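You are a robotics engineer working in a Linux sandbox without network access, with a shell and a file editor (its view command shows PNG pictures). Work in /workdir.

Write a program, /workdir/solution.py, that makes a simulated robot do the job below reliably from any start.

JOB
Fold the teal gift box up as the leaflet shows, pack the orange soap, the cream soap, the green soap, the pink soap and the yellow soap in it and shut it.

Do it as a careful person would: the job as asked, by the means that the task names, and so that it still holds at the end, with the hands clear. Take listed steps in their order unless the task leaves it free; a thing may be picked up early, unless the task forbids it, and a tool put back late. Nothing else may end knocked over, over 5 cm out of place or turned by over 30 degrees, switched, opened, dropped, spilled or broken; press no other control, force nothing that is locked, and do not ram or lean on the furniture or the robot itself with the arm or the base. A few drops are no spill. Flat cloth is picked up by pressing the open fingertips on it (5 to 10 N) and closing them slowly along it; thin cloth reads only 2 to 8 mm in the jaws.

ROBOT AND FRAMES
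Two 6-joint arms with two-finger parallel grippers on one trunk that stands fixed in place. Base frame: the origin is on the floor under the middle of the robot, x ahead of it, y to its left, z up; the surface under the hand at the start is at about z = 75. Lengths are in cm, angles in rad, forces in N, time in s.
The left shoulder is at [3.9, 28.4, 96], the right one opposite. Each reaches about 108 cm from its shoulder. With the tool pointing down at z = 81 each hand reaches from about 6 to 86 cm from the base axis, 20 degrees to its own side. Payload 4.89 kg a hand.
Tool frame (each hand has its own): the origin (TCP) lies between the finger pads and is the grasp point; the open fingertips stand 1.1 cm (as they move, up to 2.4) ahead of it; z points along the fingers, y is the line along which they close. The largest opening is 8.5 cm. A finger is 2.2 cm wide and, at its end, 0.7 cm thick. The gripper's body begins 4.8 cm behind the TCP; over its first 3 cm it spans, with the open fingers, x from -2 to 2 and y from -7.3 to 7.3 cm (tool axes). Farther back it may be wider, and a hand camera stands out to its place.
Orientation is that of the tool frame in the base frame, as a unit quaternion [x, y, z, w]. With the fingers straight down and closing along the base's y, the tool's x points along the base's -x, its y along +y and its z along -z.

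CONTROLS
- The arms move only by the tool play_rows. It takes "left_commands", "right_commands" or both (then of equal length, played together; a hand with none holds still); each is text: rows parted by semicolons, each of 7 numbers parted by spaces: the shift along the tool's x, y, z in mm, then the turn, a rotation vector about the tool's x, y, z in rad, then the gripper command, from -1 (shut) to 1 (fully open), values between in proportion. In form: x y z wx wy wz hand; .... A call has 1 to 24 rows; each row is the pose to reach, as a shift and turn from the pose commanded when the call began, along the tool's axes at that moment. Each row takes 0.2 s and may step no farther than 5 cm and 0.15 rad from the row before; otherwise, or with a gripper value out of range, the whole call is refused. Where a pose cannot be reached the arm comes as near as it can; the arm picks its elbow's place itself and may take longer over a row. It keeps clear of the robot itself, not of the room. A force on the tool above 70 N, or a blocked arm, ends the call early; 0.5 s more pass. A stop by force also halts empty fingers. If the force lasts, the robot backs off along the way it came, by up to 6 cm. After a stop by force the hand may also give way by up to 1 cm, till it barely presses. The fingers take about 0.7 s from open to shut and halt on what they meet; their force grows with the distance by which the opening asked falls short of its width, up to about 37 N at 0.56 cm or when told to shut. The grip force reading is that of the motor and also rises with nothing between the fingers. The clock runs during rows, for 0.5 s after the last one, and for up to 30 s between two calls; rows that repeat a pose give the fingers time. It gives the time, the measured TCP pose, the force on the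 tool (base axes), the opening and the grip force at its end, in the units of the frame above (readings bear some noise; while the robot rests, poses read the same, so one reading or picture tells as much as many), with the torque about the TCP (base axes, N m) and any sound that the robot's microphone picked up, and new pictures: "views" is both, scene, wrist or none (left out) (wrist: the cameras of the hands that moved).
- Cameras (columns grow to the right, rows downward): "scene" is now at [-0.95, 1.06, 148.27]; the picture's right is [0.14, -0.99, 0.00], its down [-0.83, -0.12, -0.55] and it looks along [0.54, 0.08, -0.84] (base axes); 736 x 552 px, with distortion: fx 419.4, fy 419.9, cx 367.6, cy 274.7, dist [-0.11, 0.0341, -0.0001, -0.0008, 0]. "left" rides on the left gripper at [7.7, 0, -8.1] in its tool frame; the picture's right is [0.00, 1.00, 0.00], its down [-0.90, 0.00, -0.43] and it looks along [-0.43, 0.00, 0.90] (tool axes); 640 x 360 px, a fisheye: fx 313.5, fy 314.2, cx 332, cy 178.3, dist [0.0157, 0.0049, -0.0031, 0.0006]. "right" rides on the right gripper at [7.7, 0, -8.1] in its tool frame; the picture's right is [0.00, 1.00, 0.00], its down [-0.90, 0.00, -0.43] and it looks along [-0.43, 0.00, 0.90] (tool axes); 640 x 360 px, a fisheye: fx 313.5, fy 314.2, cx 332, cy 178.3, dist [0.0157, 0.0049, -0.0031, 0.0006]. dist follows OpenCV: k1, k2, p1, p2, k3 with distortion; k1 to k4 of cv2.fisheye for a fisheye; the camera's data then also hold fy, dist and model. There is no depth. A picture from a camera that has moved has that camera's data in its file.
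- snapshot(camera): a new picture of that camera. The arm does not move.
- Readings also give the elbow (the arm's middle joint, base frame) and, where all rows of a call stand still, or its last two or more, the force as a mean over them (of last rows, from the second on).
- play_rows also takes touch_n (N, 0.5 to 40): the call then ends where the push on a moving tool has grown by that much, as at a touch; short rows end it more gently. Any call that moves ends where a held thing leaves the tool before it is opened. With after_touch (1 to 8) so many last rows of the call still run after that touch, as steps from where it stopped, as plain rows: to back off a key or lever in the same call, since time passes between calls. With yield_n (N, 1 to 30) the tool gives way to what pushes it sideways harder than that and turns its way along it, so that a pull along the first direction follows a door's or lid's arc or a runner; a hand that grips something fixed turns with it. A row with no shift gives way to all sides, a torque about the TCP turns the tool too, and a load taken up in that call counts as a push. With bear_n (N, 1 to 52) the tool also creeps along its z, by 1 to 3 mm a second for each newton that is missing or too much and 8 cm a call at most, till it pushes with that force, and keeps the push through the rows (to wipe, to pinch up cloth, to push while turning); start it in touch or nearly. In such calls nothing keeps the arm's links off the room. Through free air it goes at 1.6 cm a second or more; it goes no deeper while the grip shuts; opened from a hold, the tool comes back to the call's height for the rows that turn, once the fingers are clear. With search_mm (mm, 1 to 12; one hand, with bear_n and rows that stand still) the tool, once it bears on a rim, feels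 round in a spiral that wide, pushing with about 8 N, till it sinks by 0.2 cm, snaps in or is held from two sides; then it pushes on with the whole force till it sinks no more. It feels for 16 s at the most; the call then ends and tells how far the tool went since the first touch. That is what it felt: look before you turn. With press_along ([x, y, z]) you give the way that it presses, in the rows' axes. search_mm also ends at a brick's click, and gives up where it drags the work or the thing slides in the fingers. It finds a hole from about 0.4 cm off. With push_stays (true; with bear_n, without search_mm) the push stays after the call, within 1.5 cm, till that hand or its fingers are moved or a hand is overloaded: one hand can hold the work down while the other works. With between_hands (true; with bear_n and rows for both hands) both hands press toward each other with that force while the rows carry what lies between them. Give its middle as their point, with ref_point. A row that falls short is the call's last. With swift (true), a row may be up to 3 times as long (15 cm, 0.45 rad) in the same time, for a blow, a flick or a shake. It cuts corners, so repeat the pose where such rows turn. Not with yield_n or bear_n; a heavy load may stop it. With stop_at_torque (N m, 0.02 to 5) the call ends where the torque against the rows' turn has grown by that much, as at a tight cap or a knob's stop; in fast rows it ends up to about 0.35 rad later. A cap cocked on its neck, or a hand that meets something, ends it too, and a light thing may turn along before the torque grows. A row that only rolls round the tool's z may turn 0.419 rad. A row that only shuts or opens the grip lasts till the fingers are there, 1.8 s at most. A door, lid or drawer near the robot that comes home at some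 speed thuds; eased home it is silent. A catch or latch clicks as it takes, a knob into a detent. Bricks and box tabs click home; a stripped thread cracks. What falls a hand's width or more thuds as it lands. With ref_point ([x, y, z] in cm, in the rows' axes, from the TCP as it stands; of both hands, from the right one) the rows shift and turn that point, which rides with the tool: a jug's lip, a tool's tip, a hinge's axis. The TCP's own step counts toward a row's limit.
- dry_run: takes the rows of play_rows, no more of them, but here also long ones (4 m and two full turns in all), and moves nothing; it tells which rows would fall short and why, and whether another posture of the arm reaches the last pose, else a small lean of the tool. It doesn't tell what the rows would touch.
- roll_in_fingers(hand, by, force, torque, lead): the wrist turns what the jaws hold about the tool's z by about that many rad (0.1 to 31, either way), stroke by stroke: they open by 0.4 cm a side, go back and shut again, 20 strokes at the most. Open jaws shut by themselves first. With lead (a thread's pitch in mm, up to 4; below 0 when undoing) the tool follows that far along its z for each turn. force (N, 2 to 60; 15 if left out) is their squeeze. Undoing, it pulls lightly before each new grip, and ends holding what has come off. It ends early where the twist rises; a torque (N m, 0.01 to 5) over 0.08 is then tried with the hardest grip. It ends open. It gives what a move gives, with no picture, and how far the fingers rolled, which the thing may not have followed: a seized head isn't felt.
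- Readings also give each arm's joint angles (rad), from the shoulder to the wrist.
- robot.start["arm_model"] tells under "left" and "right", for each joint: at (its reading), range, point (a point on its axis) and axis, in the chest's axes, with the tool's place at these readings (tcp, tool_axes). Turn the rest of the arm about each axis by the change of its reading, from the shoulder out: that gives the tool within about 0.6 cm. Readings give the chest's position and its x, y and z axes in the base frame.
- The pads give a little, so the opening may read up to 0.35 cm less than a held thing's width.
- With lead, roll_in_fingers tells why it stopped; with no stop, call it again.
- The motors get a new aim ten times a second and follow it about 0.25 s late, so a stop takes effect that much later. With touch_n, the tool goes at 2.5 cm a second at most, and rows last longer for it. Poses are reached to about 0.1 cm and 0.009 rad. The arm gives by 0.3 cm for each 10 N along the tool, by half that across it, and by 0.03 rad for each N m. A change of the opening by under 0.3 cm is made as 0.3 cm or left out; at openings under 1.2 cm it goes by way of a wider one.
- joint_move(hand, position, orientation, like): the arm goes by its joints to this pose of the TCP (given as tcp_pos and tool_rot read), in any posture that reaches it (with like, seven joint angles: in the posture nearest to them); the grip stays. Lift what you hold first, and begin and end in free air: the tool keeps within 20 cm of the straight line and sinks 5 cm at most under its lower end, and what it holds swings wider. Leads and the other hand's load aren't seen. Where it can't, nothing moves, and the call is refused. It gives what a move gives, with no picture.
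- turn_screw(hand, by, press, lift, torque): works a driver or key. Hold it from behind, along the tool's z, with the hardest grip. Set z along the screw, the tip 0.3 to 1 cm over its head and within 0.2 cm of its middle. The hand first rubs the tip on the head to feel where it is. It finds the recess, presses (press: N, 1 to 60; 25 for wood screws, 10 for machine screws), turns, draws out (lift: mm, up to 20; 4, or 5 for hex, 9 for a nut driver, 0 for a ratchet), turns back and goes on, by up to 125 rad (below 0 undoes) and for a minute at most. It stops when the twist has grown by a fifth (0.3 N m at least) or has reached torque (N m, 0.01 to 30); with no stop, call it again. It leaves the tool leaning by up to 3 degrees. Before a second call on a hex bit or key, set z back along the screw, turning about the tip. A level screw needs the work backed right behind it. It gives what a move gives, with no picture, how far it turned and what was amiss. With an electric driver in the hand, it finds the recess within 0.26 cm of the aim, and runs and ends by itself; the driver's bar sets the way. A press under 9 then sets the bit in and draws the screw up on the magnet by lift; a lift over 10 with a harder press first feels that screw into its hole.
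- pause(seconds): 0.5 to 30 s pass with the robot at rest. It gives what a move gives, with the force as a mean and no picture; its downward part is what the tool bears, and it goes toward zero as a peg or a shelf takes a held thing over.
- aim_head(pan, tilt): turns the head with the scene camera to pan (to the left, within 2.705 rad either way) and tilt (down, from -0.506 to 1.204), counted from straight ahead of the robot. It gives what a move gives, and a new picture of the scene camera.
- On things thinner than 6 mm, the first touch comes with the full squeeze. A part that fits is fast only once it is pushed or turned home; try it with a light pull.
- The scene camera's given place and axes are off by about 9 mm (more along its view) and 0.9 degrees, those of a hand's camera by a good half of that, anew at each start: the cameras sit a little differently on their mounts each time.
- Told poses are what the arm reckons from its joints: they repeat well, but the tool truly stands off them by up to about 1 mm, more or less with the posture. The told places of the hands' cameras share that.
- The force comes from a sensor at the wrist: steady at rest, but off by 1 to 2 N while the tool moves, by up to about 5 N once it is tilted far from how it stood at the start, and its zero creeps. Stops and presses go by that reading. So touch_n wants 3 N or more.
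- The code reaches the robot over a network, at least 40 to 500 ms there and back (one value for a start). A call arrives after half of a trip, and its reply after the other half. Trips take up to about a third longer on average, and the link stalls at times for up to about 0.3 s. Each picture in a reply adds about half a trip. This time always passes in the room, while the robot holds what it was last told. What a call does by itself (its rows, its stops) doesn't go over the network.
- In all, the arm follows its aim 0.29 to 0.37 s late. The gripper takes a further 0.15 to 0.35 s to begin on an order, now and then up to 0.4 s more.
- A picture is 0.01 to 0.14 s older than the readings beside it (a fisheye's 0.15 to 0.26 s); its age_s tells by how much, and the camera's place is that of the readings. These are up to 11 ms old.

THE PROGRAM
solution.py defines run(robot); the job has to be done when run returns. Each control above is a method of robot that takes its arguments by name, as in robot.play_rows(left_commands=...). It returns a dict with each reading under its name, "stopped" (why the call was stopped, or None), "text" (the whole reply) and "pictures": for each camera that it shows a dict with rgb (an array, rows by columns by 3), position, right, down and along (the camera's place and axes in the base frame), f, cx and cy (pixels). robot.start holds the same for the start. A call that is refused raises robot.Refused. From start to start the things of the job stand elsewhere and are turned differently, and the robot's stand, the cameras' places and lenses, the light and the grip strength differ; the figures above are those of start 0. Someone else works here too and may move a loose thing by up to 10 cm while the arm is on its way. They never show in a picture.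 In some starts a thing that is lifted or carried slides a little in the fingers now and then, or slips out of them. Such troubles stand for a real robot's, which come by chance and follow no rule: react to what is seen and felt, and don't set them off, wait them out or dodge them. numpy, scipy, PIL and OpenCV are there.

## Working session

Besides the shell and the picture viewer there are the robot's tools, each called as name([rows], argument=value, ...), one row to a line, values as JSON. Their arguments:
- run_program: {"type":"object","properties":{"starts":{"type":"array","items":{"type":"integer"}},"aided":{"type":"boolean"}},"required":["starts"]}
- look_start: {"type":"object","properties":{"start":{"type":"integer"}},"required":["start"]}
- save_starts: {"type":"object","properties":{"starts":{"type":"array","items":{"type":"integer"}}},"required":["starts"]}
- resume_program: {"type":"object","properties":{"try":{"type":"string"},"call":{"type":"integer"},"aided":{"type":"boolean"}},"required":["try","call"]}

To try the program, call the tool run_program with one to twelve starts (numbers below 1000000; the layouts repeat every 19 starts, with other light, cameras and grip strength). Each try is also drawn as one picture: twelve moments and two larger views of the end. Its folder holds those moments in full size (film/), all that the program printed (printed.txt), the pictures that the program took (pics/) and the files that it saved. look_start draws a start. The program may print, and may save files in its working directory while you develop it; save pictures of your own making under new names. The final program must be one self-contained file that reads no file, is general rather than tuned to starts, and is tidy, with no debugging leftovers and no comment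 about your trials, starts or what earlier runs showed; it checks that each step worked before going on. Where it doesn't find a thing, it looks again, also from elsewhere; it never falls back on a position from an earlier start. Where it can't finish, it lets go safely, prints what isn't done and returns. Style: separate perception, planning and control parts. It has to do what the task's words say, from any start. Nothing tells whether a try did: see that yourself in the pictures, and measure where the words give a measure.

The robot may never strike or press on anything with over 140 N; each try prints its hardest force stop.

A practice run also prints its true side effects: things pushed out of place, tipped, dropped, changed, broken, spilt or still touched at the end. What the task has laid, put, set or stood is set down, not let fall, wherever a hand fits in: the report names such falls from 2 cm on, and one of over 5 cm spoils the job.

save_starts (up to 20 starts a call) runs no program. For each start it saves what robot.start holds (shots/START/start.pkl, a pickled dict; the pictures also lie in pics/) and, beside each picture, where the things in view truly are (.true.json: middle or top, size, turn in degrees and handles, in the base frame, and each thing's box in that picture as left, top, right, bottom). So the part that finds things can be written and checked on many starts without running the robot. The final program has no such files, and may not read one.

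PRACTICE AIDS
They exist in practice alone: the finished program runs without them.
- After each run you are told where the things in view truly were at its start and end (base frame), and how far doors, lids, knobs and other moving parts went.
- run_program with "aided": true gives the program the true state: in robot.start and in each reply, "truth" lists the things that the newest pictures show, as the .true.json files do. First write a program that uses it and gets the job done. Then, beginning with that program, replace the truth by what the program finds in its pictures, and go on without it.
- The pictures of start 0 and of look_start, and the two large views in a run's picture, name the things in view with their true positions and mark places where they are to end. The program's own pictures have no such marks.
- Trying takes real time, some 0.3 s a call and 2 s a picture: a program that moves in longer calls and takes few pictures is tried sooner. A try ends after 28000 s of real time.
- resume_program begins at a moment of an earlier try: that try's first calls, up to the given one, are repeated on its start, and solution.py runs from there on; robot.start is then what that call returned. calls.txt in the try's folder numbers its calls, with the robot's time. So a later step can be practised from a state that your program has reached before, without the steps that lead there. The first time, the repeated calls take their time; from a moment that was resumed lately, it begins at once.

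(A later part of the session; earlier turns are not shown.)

```bash
cd /workdir; cat src/f_job.py
```

```text
# ======================================================================================================
# The job
# ======================================================================================================

BOTH = tuple(HANDS.values())


class Bench:
    """Skills for working on the box with two hands; poses are in the box frame."""
    STIFFNESS = 22.0

    def __init__(self, robot):
        self.hands, self.eyes = Hands(robot), Eyes(robot)
        self.table, self.soaps = None, {}
        self.held = {}
        self.scans = ()

    def go(self, side, poses, step=4.0, touch=None):
        self.hands.go(side, [self.eyes.place.pose(pose) for pose in poses], step, touch)

    def travel(self, side, pose, height=14.0):
        self.held.pop(side, None)
        self.hands.travel(side, self.eyes.place.pose(pose), self.eyes.place.z + height)

    def pose(self, side):
        p, R, gap = self.hands.aim[side]
        return Pose(self.eyes.place.local(p), self.eyes.place.R.T @ R, gap)

    def force(self, side):
        return self.hands.force(side) @ self.eyes.place.R

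    def angle(self, name):
        return self.eyes.angles[name]

    def assume(self, **angles):
        self.eyes.angles = {**self.eyes.angles, **{name.replace('_', ' '): a for name, a in angles.items()}}

    def unsettle(self, *scans):
        """Name the creases that are about to be worked, each with the range of angles that it may end in."""
        self.scans = scans

    def look(self, *sides, reach=1.0):
        """Update the box's place and the angles of the unsettled creases by the cameras of these hands."""
        self.eyes.look([HANDS[side] for side in sides], *self.scans, reach=reach)
        self.scans = ()

    # ---- getting to know the place ----

    def park(self, side):
        """Draw back from under whatever may hang over the table, rise, and wait out of the head camera's way."""
        aim, pose = self.hands.aim[side], tip_pose((48, -side * 48, TABLE_HEIGHT + 36), -U, gap=4.5)
        if aim.p[0] > pose.p[0] + 4:
            self.hands.travel(side, shifted(aim, U * (pose.p[0] - aim.p[0])), TABLE_HEIGHT + 22)
        self.hands.travel(side, pose, pose.p[2])

    def feel_table(self):
        """The table's height, from a touch on the middle of the blank."""
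        self.travel(-1, tip_pose((0, 4, 3), self.eyes.place.R.T @ -U), 30)
        if not self.hands.touches(-1, [self.eyes.place.pose(tip_pose((0, 4, -3), self.eyes.place.R.T @ -U))], 5):
            raise Failure('no table felt under the box')
        place = self.eyes.place
        self.eyes.place = Place(place.x, place.y, place.yaw, self.hands.aim[-1].p[2] - fingertip_lead(0) - CARD)

    def blank_views(self, side):
        middle, views = self.eyes.place.points((0, 4, 0)), []
        stations = ((-V * side, 7, 29), (-U, 8, 29), (-U, 8, 15), (V * side, 0, 15))
        for x, back, height in stations[::side]:
            pose = tip_pose(middle + x * back + Z * height, x, gap=8.0)
            self.hands.travel(side, pose, self.eyes.place.z + (30 if side > 0 and not views else 0))
            views.append(self.eyes.view(HANDS[side]))
        self.park(side)
        return views

    def survey(self):
        for side in HANDS:
            self.park(side)
        self.eyes.find_blank()
        self.feel_table()
        views = self.blank_views(-1) + self.blank_views(1) + [self.eyes.view('scene')]
        if not self.eyes.calibrate(views):
            raise Failure('the cameras do not agree on the box')
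        self.soaps = find_soaps(views[-1], self.eyes.place.z + BOARD_HEIGHT)
        if not self.soaps:
            raise Failure('no soap in sight')
        self.table = Table(views[-1], self.eyes.place, self.soaps.values(), self.hands.balls())

    # ---- moving the box ----

    @property
    def layout(self):
        return Layout(self.table, self.hands.arms, self.eyes.angles)

    def drag(self, goal):
        """Press on the flat blank and draw it along."""
        away = self.eyes.place.R.T @ -U
        self.travel(-1, holding(0, 5, away, 0, 14), 24)
        self.go(-1, [holding(0, 5, away, 0, 1.2)] * 2)
        self.press(-1, holding(0, 5, away, 0, CARD - 1.1), None)
        shift = goal.origin - self.eyes.place.origin
        self.hands.go(-1, [shifted(self.hands.aim[-1], shift * 1.05 + unit(shift) * 0.5)] * 2, 0.6)
        self.eyes.place = goal
        self.hands.go(-1, [shifted(self.hands.aim[-1], Z * 2.5)], 0.6)
        self.travel(-1, tip_pose((0, 0, 18), away, gap=6.0))
        self.look(-1, reach=3.0)

    def make_room(self, *stages):
        """Slide the box, if need be, to where the hands have room for the first of the stages."""
        for _ in range(3):
            goal = self.layout.best_place(stages, self.eyes.place)
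            if self.eyes.place.apart(goal) < 0.3:
                return
            walls = [s for s in HANDS if self.angle(HANDS[s] + ' side') > 60]
            self.slide(self.layout.carrier(walls, self.eyes.place, goal), goal)

    def slide(self, side, goal):
        """Grip a side wall and move the box by it."""
        self.clear_hand(-side)
        self.travel(side, on_side_wall(side, 11, 4.0))
        self.look(side)
        way = self.layout.way(self.eyes.place, goal, side)
        grip = on_side_wall(side, 2.0, 0.0)
        self.go(side, [grip._replace(gap=4.0)], 1.5)
        self.go(side, [grip])
        if self.hands.measured(side).gap < 0.08:
            raise Failure('missed the side wall')
        with self.hands.carrying():
            self.hands.go(side, [place.pose(grip) for place in way[1:] + way[-1:]], 1.5)
        self.eyes.place = goal
        self.go(side, [grip._replace(gap=2.5)])
        self.travel(side, on_side_wall(side, 13, 2.5))
        self.look(side, reach=2.0)

    def clear_hand(self, side):
        """Let go and wait on the hand's own side, above everything that the box may sweep."""
        aim, place = self.hands.aim[side], self.eyes.place
        if side in self.held or np.linalg.norm((aim.p - place.origin)[:2]) < 24:
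            self.held.pop(side, None)
            pose = tip_pose((40, np.clip(place.y - side * 29, -32, 54), place.z + 28), -U, gap=4.5)
            self.hands.travel(side, pose, place.z + 24)

    # ---- working the card ----

    def hold(self, side, u, v, away, lean=20, push=(0, 0, 0)):
        """Press the card on the table with shut fingers, and take up the arm's sideways give."""
        if self.held.get(side) == (u, v):
            return
        self.travel(side, holding(u, v, away, lean, 12))
        self.go(side, [holding(u, v, away, lean, 1.2)] * 2)
        self.press(side, holding(u, v, away, lean, CARD - 1.4), push)
        self.held[side] = (u, v)

    def press(self, side, pose, push):
        self.hands.tare(side)
        self.go(side, [pose], 0.4)
        for _ in range(2):
            error = self.force(side) - Z * 33
            error[:2] = 0 if push is None else error[:2] - push[:2]
            error[2] *= abs(error[2]) > 5
            if np.linalg.norm(error) < 2.5:
                break
            pose = shifted(pose, np.clip(error / self.STIFFNESS, -0.6, 0.6))
            self.go(side, [pose] * 2)
        if self.force(side)[2] < 15:
            raise Failure('the holding hand does not press')

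    def lift_edge(self, side, crease, force=15, end=46):
        """Push the pad against the cut edge of a flat panel and swing it up, so that it stays ajar."""
        self.travel(side, crease.at_edge(0, 0.9, 9), 9)
        self.go(side, [crease.at_edge(0, 0.9, 1)] + [crease.at_edge(0, 0.9, 0.4)] * 2)
        self.hands.tare(side)
        self.go(side, [crease.at_edge(0, 0.9, -0.15)] * 2, 0.3)
        level = -0.15 + np.clip((self.force(side)[2] - 3) / 25, -0.12, 0.4)
        depth = force / self.STIFFNESS
        self.go(side, [crease.at_edge(0, away, level) for away in (0.9, 0, -depth, -depth)], 0.3)
        for _ in range(3):
            push = self.force(side) @ crease.out
            if abs(push - force - 1) < 3 or depth > 1.8:
                break
            depth += np.clip((force - push) / 20, -0.3, 0.5)
            self.go(side, [crease.at_edge(0, -depth, level)] * 2)
        step = math.degrees(0.3 / crease.length)
        self.go(side, [crease.at_edge(a, -depth, level) for a in (*np.arange(step, end, step), *np.linspace(end, end / 2, 4))]
                + [crease.at_edge(end / 2, 1.2, level)])

    def fold(self, side, scans, crease, rest, over, dwell, least):
        """Fold a panel beyond where it is to stay, as the card springs back, till it stays at `least`."""
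        name = scans[0][0]
        for _ in range(3):
            if self.angle(name) >= least:
                return
            self.unsettle(*scans)
            if self.angle(name) < 14:
                self.lift_edge(side, crease)
            else:
                self.travel(side, shifted(crease.wedge()[0], Z * 7), 9)
            self.go(side, crease.wedge(), 0.7)
            self.go(side, crease.arc(20, over), 1.0)
            self.hands.wait(dwell)
            self.go(side, crease.arc(over, min(70, least - 5)))
            self.travel(side, rest)
            self.look(side)
            if self.angle(name) > 25:
                over = min(165, over + 1.2 * (least + 4 - self.angle(name)))
        if self.angle(name) < least - 8:
            raise Failure(f'the {name} does not stay folded')

    def stand_on_wall(self, side):
        self.go(side, [on_front_wall(side, -7.9, 5.8)] * 2, 1.5)
        self.hands.tare(side)
        self.go(side, [on_front_wall(side, -7.9, 4.85)] * 2, 0.4)
        if self.force(side)[2] < 2:
            self.go(side, [on_front_wall(side, -7.9, 4.6)] * 2)
        if self.force(side)[2] < 2:
            raise Failure('the front wall is not felt')

    # ---- after a mishap ----

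    def withdraw(self):
        """Let go of the card and lift the hands off it, the holding hand last."""
        for side in sorted(HANDS, key=lambda s: s in self.held):
            with suppress(Failure):
                aim = self.hands.aim[side]
                aim = aim._replace(gap=aim.gap if side in self.held else max(aim.gap, 2.0))
                self.hands.go(side, [aim] * 3 + [shifted(aim, -4 * aim.R[:, 2])], 1.0)
            with suppress(Failure):
                self.hands.rise(side, TABLE_HEIGHT + 28)
        self.held = {}

    def persist(self, step, *args):
        """Do a step; where it fails, step back, look at the box afresh and try again."""
        for tries_left in (2, 1, 0):
            try:
                if tries_left < 2 and self.table:
                    for side in HANDS:
                        self.travel(side, resting(side, -2, 24), 28)
                    self.look(-1, 1, reach=3.0)
                return step(*args)
            except Failure as failure:
                self.withdraw()
                if not tries_left:
                    raise
                print('Trying again:', failure)


class Folder(Bench):
    """The leaflet's steps."""

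    def hold_floor(self, side):
        """One hand holds the floor down; the other waits beside the box and looks."""
        self.travel(-side, resting(-side))
        self.hold(side, side * 3, 0, side * U, push=side * 5 * U)
        self.look(-side)

    def fold_sides(self):
        while flat := [s for s in HANDS if self.angle(HANDS[s] + ' side') < 70]:
            side = flat[0]
            if len(flat) == 1:
                self.make_room(side_stage(side), ear_stage(side), ear_stage(-side), FRONT_STAGE)
            else:
                side = self.shift_blank()
            self.fold_side(side)

    def shift_blank(self):
        """Bring the flat blank to where one of its sides can be folded; gives that side."""
        for _ in range(4):
            side, goal = self.layout.first_fold(self.eyes.place)
            if self.eyes.place.apart(goal) < 0.3:
                break
            self.drag(goal)
        return side

    def fold_side(self, side):
        name = HANDS[side]
        self.hold_floor(-side)
        self.fold(side, [(name + ' side', 0, 115), (name + ' front ear', name + ' back ear', -44, -1)],
                  SIDES[side], resting(side), 154, 14, 80)

    def fold_ears(self):
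        for side in sorted(HANDS, key=lambda s: s in self.held):
            ears = [(end, HANDS[side] + name, *rest) for end, name, *rest in (
                (-1, ' front ear', 155, 3, 71), (1, ' back ear', 157, 14, 86))]
            if any(self.angle(name) < least for _, name, _, _, least in ears):
                self.make_room(ear_stage(side), ear_stage(-side), FRONT_STAGE)
                self.hold_floor(-side)
                for ear in ears:
                    self.fold_ear(side, *ear)

    def fold_ear(self, side, end, name, over, dwell, least):
        for _ in range(3):
            if self.angle(name) >= least:
                return
            start = self.angle(name) - 32
            self.unsettle((name, -44, 125))
            self.travel(side, shifted(at_ear(side, end, start), Z * 7), 10)
            self.go(side, [at_ear(side, end, start)], 2.0)
            self.go(side, [at_ear(side, end, a) for a in np.arange(over, start, -11)[::-1]])
            self.hands.wait(dwell)
            self.go(side, [at_ear(side, end, a) for a in np.linspace(over, over - 80, 6)])
            self.travel(side, tip_pose((side * 9, end * 7, 12), side * U, gap=4.5), 10)
            self.look(side)
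            over, dwell = min(165, over + 3), min(20, dwell * 3)
        if self.angle(name) < least - 8:
            raise Failure(f'the {name} does not stay folded')

    def roll_front(self):
        """Raise the front wall, roll the inner wall over the ears and lock it in the floor."""
        self.make_room(FRONT_STAGE)
        rest = tip_pose((5, -11, 14), U, gap=4.5)
        self.travel(1, rest)
        self.hold(-1, -3, 3, V - U, push=6 * V)
        self.look(1)
        if self.angle('wall top') + self.angle('inner wall') > 62:
            path = catching_front(self.angle('front wall'))
            self.travel(1, path[0])
        else:
            path = rolling_front()
            self.raise_front()
        self.expect_loose_front()
        self.hands.heard = ''
        self.go(1, path)
        self.go(1, drawing_down())
        self.go(1, pinching_front())
        self.lock_front()
        self.travel(1, rest)
        self.travel(-1, resting(-1, -2))
        self.assume(front_wall=90.0, wall_top=83.0, inner_wall=97.0)
        self.unsettle(('front wall', 30, 100))
        self.look(1)
        if self.angle('front wall') < 72 or 'click' not in self.hands.heard:
            self.expect_loose_front()
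            raise Failure('the front wall is not locked')
        self.eyes.lock(LOCKED_FRONT)

    def expect_loose_front(self):
        """A front wall that is let go before it is locked springs half open, with its inner wall bent."""
        self.assume(front_wall=50.0, wall_top=40.0, inner_wall=40.0)
        self.unsettle(('front wall', 0, 100), ('wall top', 'inner wall', 20, 70))
< truncated lines 340-428 >
                self.fold(side, [(name, 0, 100)], WINGS[side], resting(side, 20), 100, 0.5, 42)
                self.release_lid(-side, 14)

    def fold_flap(self):
        side = self.lid_worker()
        self.make_room(back_stage(side))
        rest = tip_pose((side * 7, 28, 15), side * U, gap=4.5)
        self.travel(side, rest)
        self.hold_lid(-side, -side * 2, 19, -side * U - V, 25, -6 * V)
        self.fold(side, [('flap', 0, 115)], FLAPS[side], rest, 150, 6, 71)
        self.release_lid(-side, 4)

    def stand_lid(self):
        """Raise the back wall again and break the crease of the lid."""
        side = self.lid_worker()
        self.travel(-side, on_front_wall(-side, -7.9, 10))
        self.look(-side)
        self.stand_on_wall(-side)
        self.unsettle(('back wall', 10, 75), ('lid', 0.1, 45))
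        path = tilting_lid(side, max(3.0, self.angle('back wall') - 4), 112)
        self.travel(side, shifted(path[0], V * 2.5), 18)
        self.go(side, path + path[-1:] * 8, 1.5)
        self.go(side, tilting_lid(side, 34, 112)[::-1], 2.0)
        self.go(side, [shifted(self.pose(side), V * 2 + Z * 10)])
        self.travel(side, resting(side, 6, 24), 26)
        self.travel(-side, resting(-side, -2, 18))
        self.look(side, -side)
        if self.angle('back wall') < 28:
            raise Failure('the back wall does not stay up')


class Packer(Bench):
    """Takes the soaps to the box with the right hand."""
    CARRY = 6.4

    def __init__(self, robot):
        super().__init__(robot)
        self.packed = {}

    def in_box(self, soap):
        u, v, _ = self.eyes.place.local(soap.place.origin)
        return abs(u) < 12 and abs(v) < 10

    def soaps_showing(self):
        """The colours of the soaps that the last look at the box showed in it."""
        return {colour for view in self.eyes.views for colour in SOAP_COLOURS
                if any(map(self.in_box, find_soap(view, colour, self.eyes.place.z + CARD)))}

    def over_another(self, soap, colour):
        return any(np.all(abs(other.place.local(soap.place.origin)[:2]) < other.size[:2] / 2 + 1.0)
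                   for name, other in self.soaps.items() if name != colour)

    def blocks(self, colour):
        """What the fingers have to keep clear of."""
        place = self.eyes.place
        walls = [(Place(*place.points((*middle, 0))[:2], place.yaw, place.z), size) for middle, size in TRAY_WALLS]
        return walls + [(soap.place, soap.size) for other, soap in self.soaps.items() if other != colour]

    def cross(self, goal, height):
        """Travel round the raised lid."""
        place, now = self.eyes.place, self.hands.aim[1]
        start, end = place.local(now.p), place.local(goal.p)
        if (start[0] < 19) != (end[0] < 19) and max(start[1], end[1]) > 0:
            via = place.points((21, min(start[1], end[1], 0), max(height, min(start[2], end[2]))))
            self.hands.travel(1, Pose(via, (goal if end[0] < 19 else now).R, goal.gap), via[2])
        self.hands.travel(1, goal, place.z + height)

    def sight(self, colour, camera='right'):
        """The soap in a new picture, or None; other soaps that are seen to have moved are noted too."""
        def off(fit, other):
            return np.linalg.norm(fit.place.origin - self.soaps[other].place.origin) if other in self.soaps else 0.0

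        view = self.eyes.view(camera)
        for other in [other for other in self.soaps if other != colour and other not in self.packed]:
            fits = find_soap(view, other, self.soaps[other].place.z, slack=0.1)
            if fits and fits[0].misfit < 0.12 and 2.5 < min(off(fit, other) for fit in fits) and off(fits[0], other) < 14:
                self.soaps[other] = fits[0]
        fits = find_soap(view, colour, self.eyes.place.z + 0.5, STANCES, 0.3 if camera == 'right' else 0.05)
        if camera == 'right':
            stacked = find_soap(view, colour, self.eyes.place.z + 0.5 + SOAP[2], slack=0.3)
            fits += [fit._replace(misfit=fit.misfit + 0.03) for fit in stacked if self.over_another(fit, colour)]
        fits = [fit for fit in fits if self.table.support(fit.place.origin) > -2 and off(fit, colour) < 45]
        return min(fits, key=lambda fit: fit.misfit + 0.008 * min(off(fit, colour), 20), default=None)

    def search(self, colour):
        """Look for a soap from higher up, and from elsewhere."""
        place = self.eyes.place
        board = np.median([soap.place.origin for soap in self.soaps.values()], axis=0)
        last = self.soaps[colour].place.origin if colour in self.soaps else board
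        for point in (last, place.points((2, 0, 0)), place.points((22, 0, 0)), board):
            self.cross(tip_pose((point[0] - 3, point[1], place.z + 26), -U, gap=8.0), 26)
            if soap := self.sight(colour):
                return soap
        self.park(1)
        if soap := self.sight(colour, 'scene'):
            return soap
        raise Failure(f'the {colour} soap is not in sight')

    def approach(self, colour):
        """Bring the open hand over the soap, till two looks agree on where it lies.  Gives the grip and its spot."""
        soap = self.soaps.get(colour) or self.search(colour)
        free = [spot for spot in SPOTS if spot not in self.packed.values()]
        for looks in range(8):
            self.soaps[colour] = soap
            grip, spot = choose_grip(soap, free, self.blocks(colour), self.hands.arms[1], self.table)
            self.cross(grip.pose(6.0 if self.in_box(soap) else 4.5, 1.6), 8 if looks else 11)
            seen = self.sight(colour)
            if seen and np.linalg.norm((seen.place.origin - soap.place.origin)[:2]) < 0.3 and (seen.size == soap.size).all():
                self.soaps[colour] = seen
                return Grip(seen, grip.heading + round((soap.place.yaw - seen.place.yaw) / 180) * 180), spot
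            soap = seen or self.search(colour)
        raise Failure(f'the {colour} soap does not keep still')

    def pick(self, grip):
        wider = 1.6 if grip.room(self.blocks(None)) > 0 or not self.in_box(grip.soap) else 1.0
        self.hands.go(1, [grip.pose(grip.soap.size[2] - grip.depth + 0.8, wider)], 2.0)
        higher = 0.0
        if self.hands.touches(1, [grip.pose(0, wider)], 6):
            higher = self.hands.aim[1].p[2] - grip.pose(0, wider).p[2] + 0.4
            if higher > 1.2:
                raise Failure('something is in the way of the fingers')
        self.hands.go(1, [grip.pose(higher, -0.4)])
        if abs(self.hands.measured(1).gap - grip.width + 0.05) > 0.25:
            self.hands.go(1, [grip.pose(higher, wider)])
            raise Failure('missed the soap')

    def lift(self, grip):
        self.hands.go(1, [shifted(self.hands.aim[1], Z * (self.eyes.place.z + self.CARRY - grip.soap.place.z))], 1.5)

    def holds(self, grip):
        return self.hands.measured(1).gap > grip.width - 0.3

    def set_down(self, grip, by):
        """Lower the soap till it touches, within 1.5 cm of the given way down, and let go."""
        self.hands.go(1, [shifted(self.hands.aim[1], -Z * max(0, by - 1.5))], 1.5)
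        self.hands.touches(1, [shifted(self.hands.aim[1], -Z * 2.5)], 3.5, 0.3)
        opened = shifted(self.hands.aim[1], Z * 0.1)._replace(gap=grip.width + 0.8)
        self.hands.go(1, [opened] * 6)
        self.hands.go(1, [shifted(opened, Z * 8)], 2.0)

    def put(self, colour, grip, spot):
        """Carry the soap to its spot, see how it sits in the fingers, and set it down there."""
        place = self.eyes.place
        pose = tip_pose((spot.x, spot.y, self.CARRY + grip.depth), -V, gap=grip.width)._replace(gap=grip.width - 0.4)
        self.cross(place.pose(pose), self.CARRY)
        fits = find_soap(self.eyes.view('right'), colour, place.z + self.CARRY, slack=0.3)
        if not self.holds(grip):
            raise Failure(f'the {colour} soap slipped out')
        bottom = self.CARRY
        if fits:
            _, v, bottom = place.local(fits[0].place.origin)
            if abs(v - spot.y) > 0.3:
                self.go(1, [shifted(pose, V * np.clip(spot.y - v, -2.5, 2.5))], 1.0)
        self.set_down(grip, min(bottom, self.CARRY) - CARD)

    def lay_flat(self, colour, grip, home):
        """Set a soap that stood on a narrow face down at a slant, so that it lies back on its broad face."""
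        pose = tip_pose(home + Z * (self.CARRY + grip.depth), -U, gap=grip.width)._replace(gap=grip.width - 0.4)
        self.cross(pose, self.CARRY)
        self.hands.go(1, [pose._replace(R=turn(V, 45) @ pose.R)])
        self.set_down(grip, self.CARRY - 1)
        self.soaps[colour] = Soap(Place(*home[:2], 0, home[2]), SOAP, 0.0)

    def pack(self, colour):
        """Pack one soap; one that slips or lands badly is taken up again."""
        home = self.soaps[colour].place.origin if colour in self.soaps else None
        for _ in range(6):
            grip, spot = self.approach(colour)
            flat = grip.soap.size[2] == SOAP[2]
            if not flat:
                grip = min((Grip(grip.soap, h) for h in (90, -90)),
                           key=lambda g: abs(self.hands.arms[1].roll(*g.pose()[:2])))
            try:
                self.pick(grip)
                with self.hands.carrying():
                    self.lift(grip)
                    if not flat:
                        self.lay_flat(colour, grip, grip.soap.place.origin if home is None else home)
                        continue
                    self.put(colour, grip, spot)
            except Failure as failure:
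                print('Trying again:', failure)
                if self.holds(grip) and self.hands.aim[1].gap < grip.width:
                    self.set_down(grip, 0)
                self.hands.travel(1, shifted(self.hands.aim[1], Z * 8)._replace(gap=8.0), 0)
                self.soaps[colour] = self.sight(colour) or self.search(colour)
                continue
            if self.lies_in(colour, spot):
                self.packed[colour] = spot
                return
        raise Failure(f'the {colour} soap is not in the box')

    def lies_in(self, colour, spot):
        """Look whether the soap lies flat in its spot."""
        place = self.eyes.place
        self.travel(1, tip_pose((spot.x / 2 + 2, -3, 14), -V, gap=7.5))
        self.look(1)
        self.soaps[colour] = Soap(Place(*place.points(spot.origin)[:2], place.yaw + spot.yaw, place.z + CARD), SOAP, 0.0)
        soap = self.soaps[colour] = self.sight(colour) or self.search(colour)
        u, v, z = self.eyes.place.local(soap.place.origin)
        return soap.size[2] == SOAP[2] and z < 1.2 and abs(u - spot.x) < 1.0 and abs(v - spot.y) < 1.1

    def pack_soaps(self):
        if not self.packed:
            self.make_room(SHUT_STAGE)
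        self.clear_hand(-1)
        for colour in SOAP_COLOURS:
            if colour not in self.packed:
                self.pack(colour)
        for colour in SOAP_COLOURS.keys() - self.soaps_showing():
            if not self.lies_in(colour, self.packed[colour]):
                del self.packed[colour]
                raise Failure(f'the {colour} soap is out of its place')


class Job(Folder, Packer):
    """Shuts the box, and strings the steps together."""

    def at_corners(self, steps):
        self.hands.follow({s: [self.eyes.place.pose(at_corner(s, *step)) for step in steps] for s in HANDS})

    def tuck_wings(self):
        """Raise the lid, squeeze its wings in and lower it till they stand within the sides."""
        start = min(55, self.angle('back wall') + self.angle('lid'))
        self.go(1, [tip_pose((21, 0, 18), -V, gap=4.5), tip_pose((20, 22, 17), -V, gap=4.5),
                    at_corner(1, start, 0, 5, 1), at_corner(1, start, 0, 4)])
        self.go(1, [at_corner(1, a, 0) for a in np.linspace(start, 90, 9)], 2.0)
        self.go(-1, [BESIDE_LID, at_corner(-1, 90, 0, 3, 5), at_corner(-1, 90, 0, 2),
                     at_corner(-1, 90, 0)])
        self.at_corners([(a, 0) for a in range(93, 121, 3)])
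        self.at_corners([(120 + fold / 25, fold) for fold in range(5, 96, 5)])
        self.at_corners([(a, 95) for a in np.linspace(126, 155, 14)])
        self.hands.wait(2)
        self.at_corners([(155, fold) for fold in range(90, -1, -5)])
        self.go(-1, [at_corner(-1, 155, 0, 1), at_corner(-1, 155, 0, 2, 4), tip_pose((-12, -12, 17), -V, gap=5),
                     on_front_wall(-1, -12, 12), on_front_wall(-1, -12, 12)], 3.0)

    def tuck_flap(self):
        """The left fingers guide the flap behind the front wall while the right hand presses the lid home."""
        self.go(-1, [on_front_wall(-1, -11, 6)])
        self.stand_on_wall(-1)
        self.go(1, [at_corner(1, a, 0) for a in np.linspace(157, 169, 12)])
        self.go(-1, [on_front_wall(-1, v, z) for v, z in ((-8.5, 5.6), (-10, 7), (-12, 12))], 1.0)
        self.go(1, [at_corner(1, a, 0) for a in np.linspace(171, 185, 14)])
        self.hands.wait(14)
        self.go(1, [at_corner(1, 185, 0, 0, 2)], 0.5)

    def shut(self):
        self.travel(-1, resting(-1, -2, 20), 20)
        self.travel(1, resting(1, -2, 20), 20)
        self.unsettle(('back wall', 10, 75), ('lid', 0.1, 55))
        self.look(-1, 1)
        ajar = self.eyes.angles
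        try:
            self.tuck_wings()
            self.assume(back_wall=90.0, left_wing=88.0, right_wing=88.0, lid=64.0)
            self.unsettle(('lid', 55, 72))
            self.look(-1)
            self.tuck_flap()
            self.check_lid()
        except Failure:
            self.eyes.angles = ajar
            self.unsettle(('back wall', 10, 92), ('lid', 0.1, 96))
            raise

    def check_lid(self):
        """With the hands clear, the lid has to stay level and hide the soaps."""
        self.travel(1, resting(1, -6, 16), 16)
        self.travel(-1, resting(-1, -10, 16), 16)
        self.assume(back_wall=90.0, flap=90.0)
        self.unsettle(('lid', 20, 96))
        self.look(-1, 1)
        if self.angle('lid') + self.angle('back wall') < 174 or self.soaps_showing():
            raise Failure('the lid is not shut')

    def work(self):
        steps = [('find the box and the soaps', self.survey), ('fold the sides', self.fold_sides),
                 ('turn the ears in', self.fold_ears), ('lock the front wall', self.roll_front),
                 ('raise the back wall', self.raise_back), ('fold the wings', self.fold_wings),
                 ('fold the flap', self.fold_flap), ('stand the lid up', self.stand_lid),
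                 ('pack the soaps', self.pack_soaps), ('shut the lid', self.shut)]
        for done, (_, step) in enumerate(steps):
            try:
                self.persist(step)
            except Failure as failure:
                print(f'Stopped, as {failure}. Not done:', ', '.join(what for what, _ in steps[done:]))
                return
        print('The box is folded, packed and shut.')


def run(robot):
    Job(robot).work()
```

```bash
cd /workdir; sed -n 338,432p src/f_job.py
```

```text
        self.assume(front_wall=50.0, wall_top=40.0, inner_wall=40.0)
        self.unsettle(('front wall', 0, 100), ('wall top', 'inner wall', 20, 70))

    def raise_front(self):
        self.unsettle(('front wall', 0, 100))
        if self.angle('front wall') < 20:
            self.lift_edge(1, INNER_WALL, 14, 60)
            self.go(1, FRONT.wedge(0.5), 0.7)
            self.go(1, FRONT.arc(10, 85, 8.3), 1.2)
            self.go(1, FRONT.arc(85, 20, 8.3) + [FRONT.at_face(20, 13)] * 2)
        else:
            self.travel(1, knuckle(-20, 12, 25))
        self.go(1, [knuckle(-20, 4, 25)] * 4 + [knuckle(-17, 2, 25)], 1.0)
        self.go(1, raising_front(), 1.2)

    def lock_front(self):
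        """The left hand presses on the wall's top while the right one eases its pinch, till the tabs click home."""
        self.held = {}
        self.go(-1, [shifted(self.pose(-1), Z * 3)], 1.0)
        self.go(-1, [shifted(on_wall_top(9), V * 10), on_wall_top(9), on_wall_top(6.2), on_wall_top(6.2)], 2.5)
        self.go(-1, [on_wall_top(4.2)] * 2, 0.3)
        for height in (4.2, 4.0, 3.8):
            self.go(1, [astride_front(-7.8, 1.1, 1.5)] * 5)
            if self.hands.heard.count('click') > 1:
                break
            self.go(-1, [on_wall_top(height - 0.2)])
            self.go(1, [astride_front(-7.8, 1.1, 0)] * 6)
        self.go(1, [astride_front(-7.8, 1.2, 3)] * 6 + [astride_front(-7.8, 9, 3)])
        self.go(-1, [on_wall_top(8)], 1.0)

    def lid_worker(self):
        """The hand that has the better reach behind the lid."""
        layout = self.layout
        return max(HANDS, key=lambda s: min(layout.margin(layout.square(), back_stage(s)).max(), 2.5) + 0.1 * s)

    def raise_back(self):
        """Fold the back wall up, and lay the lid down again for the work on its wings and flap."""
        side = self.lid_worker()
        self.make_room(back_stage(side), wing_stage(-1), wing_stage(1))
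        rest = tip_pose((side * 9, 20, 24), side * U, gap=4.5)
        self.travel(side, rest)
        self.hold(-side, -side * 1.5, 1.5, (-side, -0.2, 0), 24, -7 * V)
        self.look(side)
        if self.angle('back wall') < 20:
            self.unsettle(('back wall', 0, 70), ('lid', 0, 30), ('flap', 0, 60))
            self.open_flap(side)
            self.go(side, FLAPS[side].wedge(depth=1.3), 0.7)
            self.go(side, [BACKS[side].at_face(a, 22.8) for a in np.arange(2, 96, 4)], 1.5)
            self.go(side, BACKS[side].arc(94, 30, 22.8) + [BACKS[side].at_face(30, 28)], 2.5)
            self.travel(side, rest, 24)
            self.look(side)
        if self.angle('back wall') < 20:
            raise Failure('the back wall does not stay up')
        self.unsettle(('back wall', 0, 50), ('lid', -10, 20), ('flap', 0, 60))
        self.go(side, [holding(side * 3, 16, side * U, 20, 18), holding(side * 3, 16, side * U, 20, 10)])
        self.go(side, [holding(side * 3, 22, side * U, 20, 1.2)] * 2, 1.5)
        self.press(side, holding(side * 3, 22, side * U, 20, CARD - 1.3), (0, 0, 0))
        self.hands.wait(5)
        self.go(side, [holding(side * 3, 20, side * U, 20, 7)], 1.0)
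        self.travel(side, resting(side, 14))
        self.travel(-side, resting(-side, 8))
        self.look(side)

    def open_flap(self, side):
        """Bend the flap up a little, so that a finger fits under it."""
        if self.angle('flap') < 15:
            self.lift_edge(side, FLAPS[side], 15, 56)
        else:
            self.travel(side, shifted(FLAPS[side].wedge()[0], Z * 10), 12)

    def hold_lid(self, side, u, v, away, lean, push):
        """Press the lid flat; the tray may then tip up a little by the back wall's spring."""
        self.hold(side, u, v, away, lean, push)
        self.assume(lid=0.0, floor=0.1, back_wall=0.1)
        self.unsettle(('floor', 'back wall', 0.1, 30))
        self.look(-side)

    def release_lid(self, side, v):
        self.unsettle(('back wall', 0.1, 45))
        self.assume(floor=0.0, lid=0.1)
        self.hands.go(side, [shifted(self.hands.aim[side], Z * 7)], 1.0)
        self.travel(side, resting(side, v))
        self.look(side)

    def fold_wings(self):
        for side in HANDS:
            name = HANDS[side] + ' wing'
            if self.angle(name) < 34:
                self.make_room(wing_stage(side), wing_stage(1), back_stage(self.lid_worker()))
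                self.travel(side, resting(side, 20))
                self.hold_lid(-side, -side * 3, 22, -side * U, 20, -side * 5 * U)
                self.fold(side, [(name, 0, 100)], WINGS[side], resting(side, 20), 100, 0.5, 42)
                self.release_lid(-side, 14)

    def fold_flap(self):
```

```bash
cd /workdir; cat src/c_things.py
```

```text
# ---- the soaps ----------------------------------------------------------------------------------------

Soap = namedtuple('Soap', 'place size misfit')

# A soap's length, width and height as it lies on each of its faces.
STANCES = (SOAP, SOAP[[0, 2, 1]], SOAP[[1, 2, 0]])

# Ranges of log(red / green) and log(blue / green), in the order of packing.
SOAP_COLOURS = {
    'orange': ((0.4, 1.4), (-3.0, -0.45)),
    'cream': ((-0.02, 0.15), (-0.32, -0.09)),
    'green': ((-1.4, -0.22), (-3.0, -0.42)),
    'pink': ((0.28, 1.2), (-0.1, 0.45)),
    'yellow': ((0.03, 0.38), (-3.5, -0.95)),
}


def cuboid_edges():
    """Points on the edges of a unit cube that stands on the origin, with the two faces that meet there."""
    points, faces = [], []
    for a, b, c in ((U, V, Z), (V, Z, U), (Z, U, V)):
        for i in (-1, 1):
            for j in (-1, 1):
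                for k in np.linspace(-0.36, 0.36, 7):
                    points.append((i * a + j * b + Z) / 2 + k * c)
                    faces.append((i * a, j * b))
    return np.array(points), np.array(faces)


CUBE_POINTS, CUBE_FACES = cuboid_edges()


class Blob:
    """A patch of one colour in a view, to which the outline of a block can be fitted."""

    def __init__(self, view, mask, middle):
        self.view, self.middle = view, middle
        self.depth = cv2.GaussianBlur(signed_distance(mask), (0, 0), 1.0)
        fingers = (view.light < 0.25 * np.median(view.light[mask]) + 16) & (view.red > -0.36)
        self.clear = 1 - morph(morph(fingers, cv2.MORPH_OPEN, 7), cv2.MORPH_DILATE, 9).astype(np.float32)
        self.scale = view.data['f'] / np.linalg.norm(middle - view.origin)

    def outline(self, state, size, shaded):
        """The points round the faces that show, but for those across the `shaded` axes, which lose their colour."""
        sight = Place(*state[:4]).local(self.view.origin) - CUBE_POINTS * size
        shown = (np.einsum('nij,nj->ni', CUBE_FACES, sight) > 0) & (CUBE_FACES @ shaded == 0)
        return CUBE_POINTS[shown.sum(axis=1) == 1] * size

    def misfit(self, state, points):
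        pixels = self.view.project(Place(*state[:4]).points(points))
        return (sample(self.depth, pixels) - state[4]) / self.scale, pixels

    def fit(self, start, size, shaded, z, slack):
        """The block of the given size, resting at about height z; its misfit is infinite if too little of it shows."""
        state = np.array([start.x, start.y, start.yaw, z, 0.0])
        spread = np.array([2.0, 2.0, 30.0, slack, 1.0])
        for tolerance in (1.0, 1.0, 0.6, 0.6, 0.4, 0.3, 0.2, 0.2, 0.2):
            points = self.outline(state, size, shaded)
            miss, pixels = self.misfit(state, points)
            seen = sample(self.clear, pixels) * self.view.shows(pixels)
            slopes = np.column_stack([(self.misfit(state + d, points)[0] - miss) / 0.02 for d in np.diag(spread * 0.02)])
            weight = 30 * seen / (1 + (miss / tolerance) ** 2) ** 2
            pull = np.array([0, 0, 0, state[3] - z, state[4]]) / spread
            state = state - spread * np.linalg.solve(slopes.T @ (slopes * weight[:, None]) + np.eye(5),
                                                     slopes.T @ (miss * weight) + pull)
        if seen.mean() < 0.45 or np.median(sample(self.view.contrast, pixels[seen > 0.3])) < 0.08:
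            return Soap(start, size, np.inf)
        return Soap(Place(*state[:4]), size, np.average(np.minimum(abs(miss), 0.6), weights=seen))

    def soap(self, size, z, slack):
        """The best fit for a soap in the stance `size`; a soap that doesn't lie flat has to fit clearly better."""
        best = min((self.fit(Place(*self.middle[:2], yaw, z), size, 0 * Z, z, slack) for yaw in (0, 45, 90, 135)),
                   key=lambda fit: fit.misfit)
        if size[2] > SOAP[2]:
            return best._replace(misfit=best.misfit + 0.05)
        shaded = [self.fit(best.place, size, axes, z, slack) for axes in (U, V, U + V)]
        return min(best, *[fit._replace(misfit=fit.misfit + 0.01) for fit in shaded], key=lambda fit: fit.misfit)


def find_soap(view, colour, z, sizes=(SOAP,), slack=0.4):
    """All blocks of that colour in the view, the best fitting first."""
    (red_low, red_high), (blue_low, blue_high) = SOAP_COLOURS[colour]
    mask = (view.red > red_low) & (view.red < red_high) & (view.blue > blue_low) & (view.blue < blue_high)
    if colour == 'cream':
        mask &= view.light > 0.62 * np.median(view.light[view.wood]) if view.wood.any() else view.light > 70
    grain = 5 if view.camera == 'scene' else 7
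    mask = morph(mask, cv2.MORPH_OPEN, grain if colour == 'cream' else 3)
    labels, _ = ndimage.label(morph(mask, cv2.MORPH_CLOSE, grain))
    cells = Grid.points(z + SOAP[2] / 2)
    covers = ndimage.map_coordinates(labels, np.moveaxis(view.project(cells)[..., ::-1], -1, 0), order=0)
    shares = np.bincount(covers.ravel()) * Grid.CELL ** 2 / (SOAP[0] * SOAP[1])
    blobs = [Blob(view, convex(labels == label), cells[covers == label].mean(axis=0))
             for label in np.flatnonzero((shares > 0.35) & (shares < 2.4))]
    fits = [min((blob.soap(size, z, slack) for size in sizes), key=lambda fit: fit.misfit) for blob in blobs]
    return sorted((fit for fit in fits if fit.misfit < 0.3), key=lambda fit: fit.misfit)


def find_soaps(view, z):
    """The five soaps as one group: of each colour the block that is nearest to the others."""
    found = {colour: find_soap(view, colour, z, slack=0.05) for colour in SOAP_COLOURS}
    firsts = [fits[0].place.origin for fits in found.values() if fits]
    if not firsts:
        return {}
    middle = np.median(firsts, axis=0)
    nearest = {colour: min(fits, key=lambda fit: np.linalg.norm(fit.place.origin - middle))
               for colour, fits in found.items() if fits}
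    return {colour: fit for colour, fit in nearest.items() if np.linalg.norm(fit.place.origin - middle) < 30}


# ---- the table ----------------------------------------------------------------------------------------

class Table:
    """Where the table's top is, and how far each point is from the low and the tall things on it."""
    LOW, TALL = 3.0, 27.0

    def __init__(self, view, blank, soaps, arms):
        """`arms` are the balls that cover the robot's own arms, which hide a part of the table."""
        cells = Grid.points(blank.z)
        pixels = view.project(cells)
        local = blank.local(cells).reshape(-1, 3)
        under = np.any([inside(panel.outline, local, -1.0) for panel in PANELS.values()], axis=0)
        under = under.reshape(cells.shape[:2])
        wood = morph(sample(view.wood.astype(np.float32), pixels) > 0.4, cv2.MORPH_OPEN, 5)
        labels, _ = ndimage.label(morph(wood | under, cv2.MORPH_CLOSE, 5))
        bare = labels == np.bincount(labels[under]).argmax()
        light = sample(view.light, pixels)
        lit = light > 0.68 * np.median(light[bare & wood & ~under])
        labels, _ = ndimage.label(morph(bare & wood & lit, cv2.MORPH_OPEN, 7))
        top = convex(np.isin(labels, np.flatnonzero(np.bincount(labels.ravel()) * Grid.CELL ** 2 > 150)[1:]))
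        rays = unit(cells - view.origin)
        hidden = ~view.shows(pixels)
        for centre, radius in arms:
            hidden |= np.linalg.norm(np.cross(rays, centre - view.origin), axis=-1) < radius + 2.5
        before = np.cumsum(top, axis=0) == 0
        before[np.flatnonzero(top.any(axis=1))[0] + round(4 / Grid.CELL):, ~top.any(axis=0)] = False
        taken = ~(bare | before | hidden | morph(~top, cv2.MORPH_DILATE, 5) & morph(before, cv2.MORPH_DILATE, 9))
        (x, y), (length, width), yaw = cv2.minAreaRect(np.float32([soap.place.origin[:2] for soap in soaps]))
        board = np.all(abs(Place(x, y, yaw, 0).local(cells)[..., :2]) < (length / 2 + 7.5, width / 2 + 7.5), axis=-1)
        self.z = blank.z
        self.low = signed_distance(morph(taken & board, cv2.MORPH_DILATE, 3)) * Grid.CELL
        self.tall = signed_distance(morph(taken & ~board, cv2.MORPH_OPEN, 9)) * Grid.CELL
        self.edge = signed_distance(~top) * Grid.CELL - 0.5

    def clearance(self, points):
        x, y, height = points[..., 0], points[..., 1], points[..., 2] - self.z
        gaps = []
        for image, top in ((self.low, self.LOW), (self.tall, self.TALL)):
            aside, above = Grid.read(image, x, y), height - top
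            gaps.append(np.where(above > 0, np.hypot(np.maximum(aside, 0), above), np.maximum(aside, above)))
        return np.minimum(*gaps)

    def support(self, points):
        return Grid.read(self.edge, points[..., 0], points[..., 1])


class Eyes:
    """Takes pictures and keeps track of the box."""

    def __init__(self, robot):
        self.robot = robot
        self.mounts = {camera: np.zeros(6) for camera in ('scene', 'left', 'right')}
        self.place, self.angles, self.locked, self.views = None, dict(FLAT), {}, []

    def lock(self, angles):
        self.angles, self.locked = {**self.angles, **angles}, angles

    def view(self, camera):
        """A new picture.  Pictures are older than their readings, so the arms get time to settle first."""
        time.sleep(0.45)
        return View(camera, self.robot.snapshot(camera=camera)['pictures'][camera], self.mounts[camera])

    def find_blank(self):
        for pan, tilt in ((0.2, 1.0), (0.6, 1.0), (-0.3, 1.0), (0.2, 0.7), (1.0, 0.9), (-0.8, 0.9)):
            self.robot.aim_head(pan=pan, tilt=tilt)
            view = self.view('scene')
            place = search_box(view, TABLE_HEIGHT, FLAT)
            if place:
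                self.place = fit_box([view], place, FLAT, (2, 1, 0.5)).place
                return
        raise Failure('the flat box is not in sight')

    def calibrate(self, views):
        """Learn how the cameras sit on their mounts from views of the flat blank; False if they disagree."""
        cameras = sorted({view.camera for view in views})
        start = fit_box([view for view in views if view.camera != 'scene'], self.place, FLAT, (3, 2)).place
        seen = fit_box(views, start, FLAT, (2.5, 2, 1.5, 1, 0.6, 0.4, 0.25, 0.25), calibrate=cameras)
        self.place = seen.place
        return all(fit_box([view], seen.place, FLAT, (0.25,)).place.apart(seen.place) < 0.5 for view in views)

    def look(self, cameras, *scans, reach=1.0):
        """Update the box's place and angles.  Each scan names creases and the range to try for them."""
        views = self.views = [self.view(camera) for camera in cameras]
        seen = self.follow(views, self.place, scans, reach)
        if seen.support < 0.3:
            scene = self.view('scene')
            place = search_box(scene, self.place.z, seen.angles)
            if place:
                seen = max(seen, self.follow(views + [scene], place, scans, 2.5), key=lambda s: s.support)
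        if seen.support < 0.2:
            raise Failure('lost sight of the box')
        self.place, self.angles = seen.place, seen.angles
        return seen

    def follow(self, views, place, scans, reach):
        angles = self.angles
        if scans or reach > 1:
            place = fit_box(views, place, angles, (reach, 0.7 * reach, 0.5), slack=0.5, locked=self.locked).place
        for *names, low, high in scans:
            angles = scan_angle(views, place, angles, names, low, high)
        return fit_box(views, place, angles, (0.4, 0.25) if scans or reach > 1 else (1.0, 0.5, 0.25), locked=self.locked)
```

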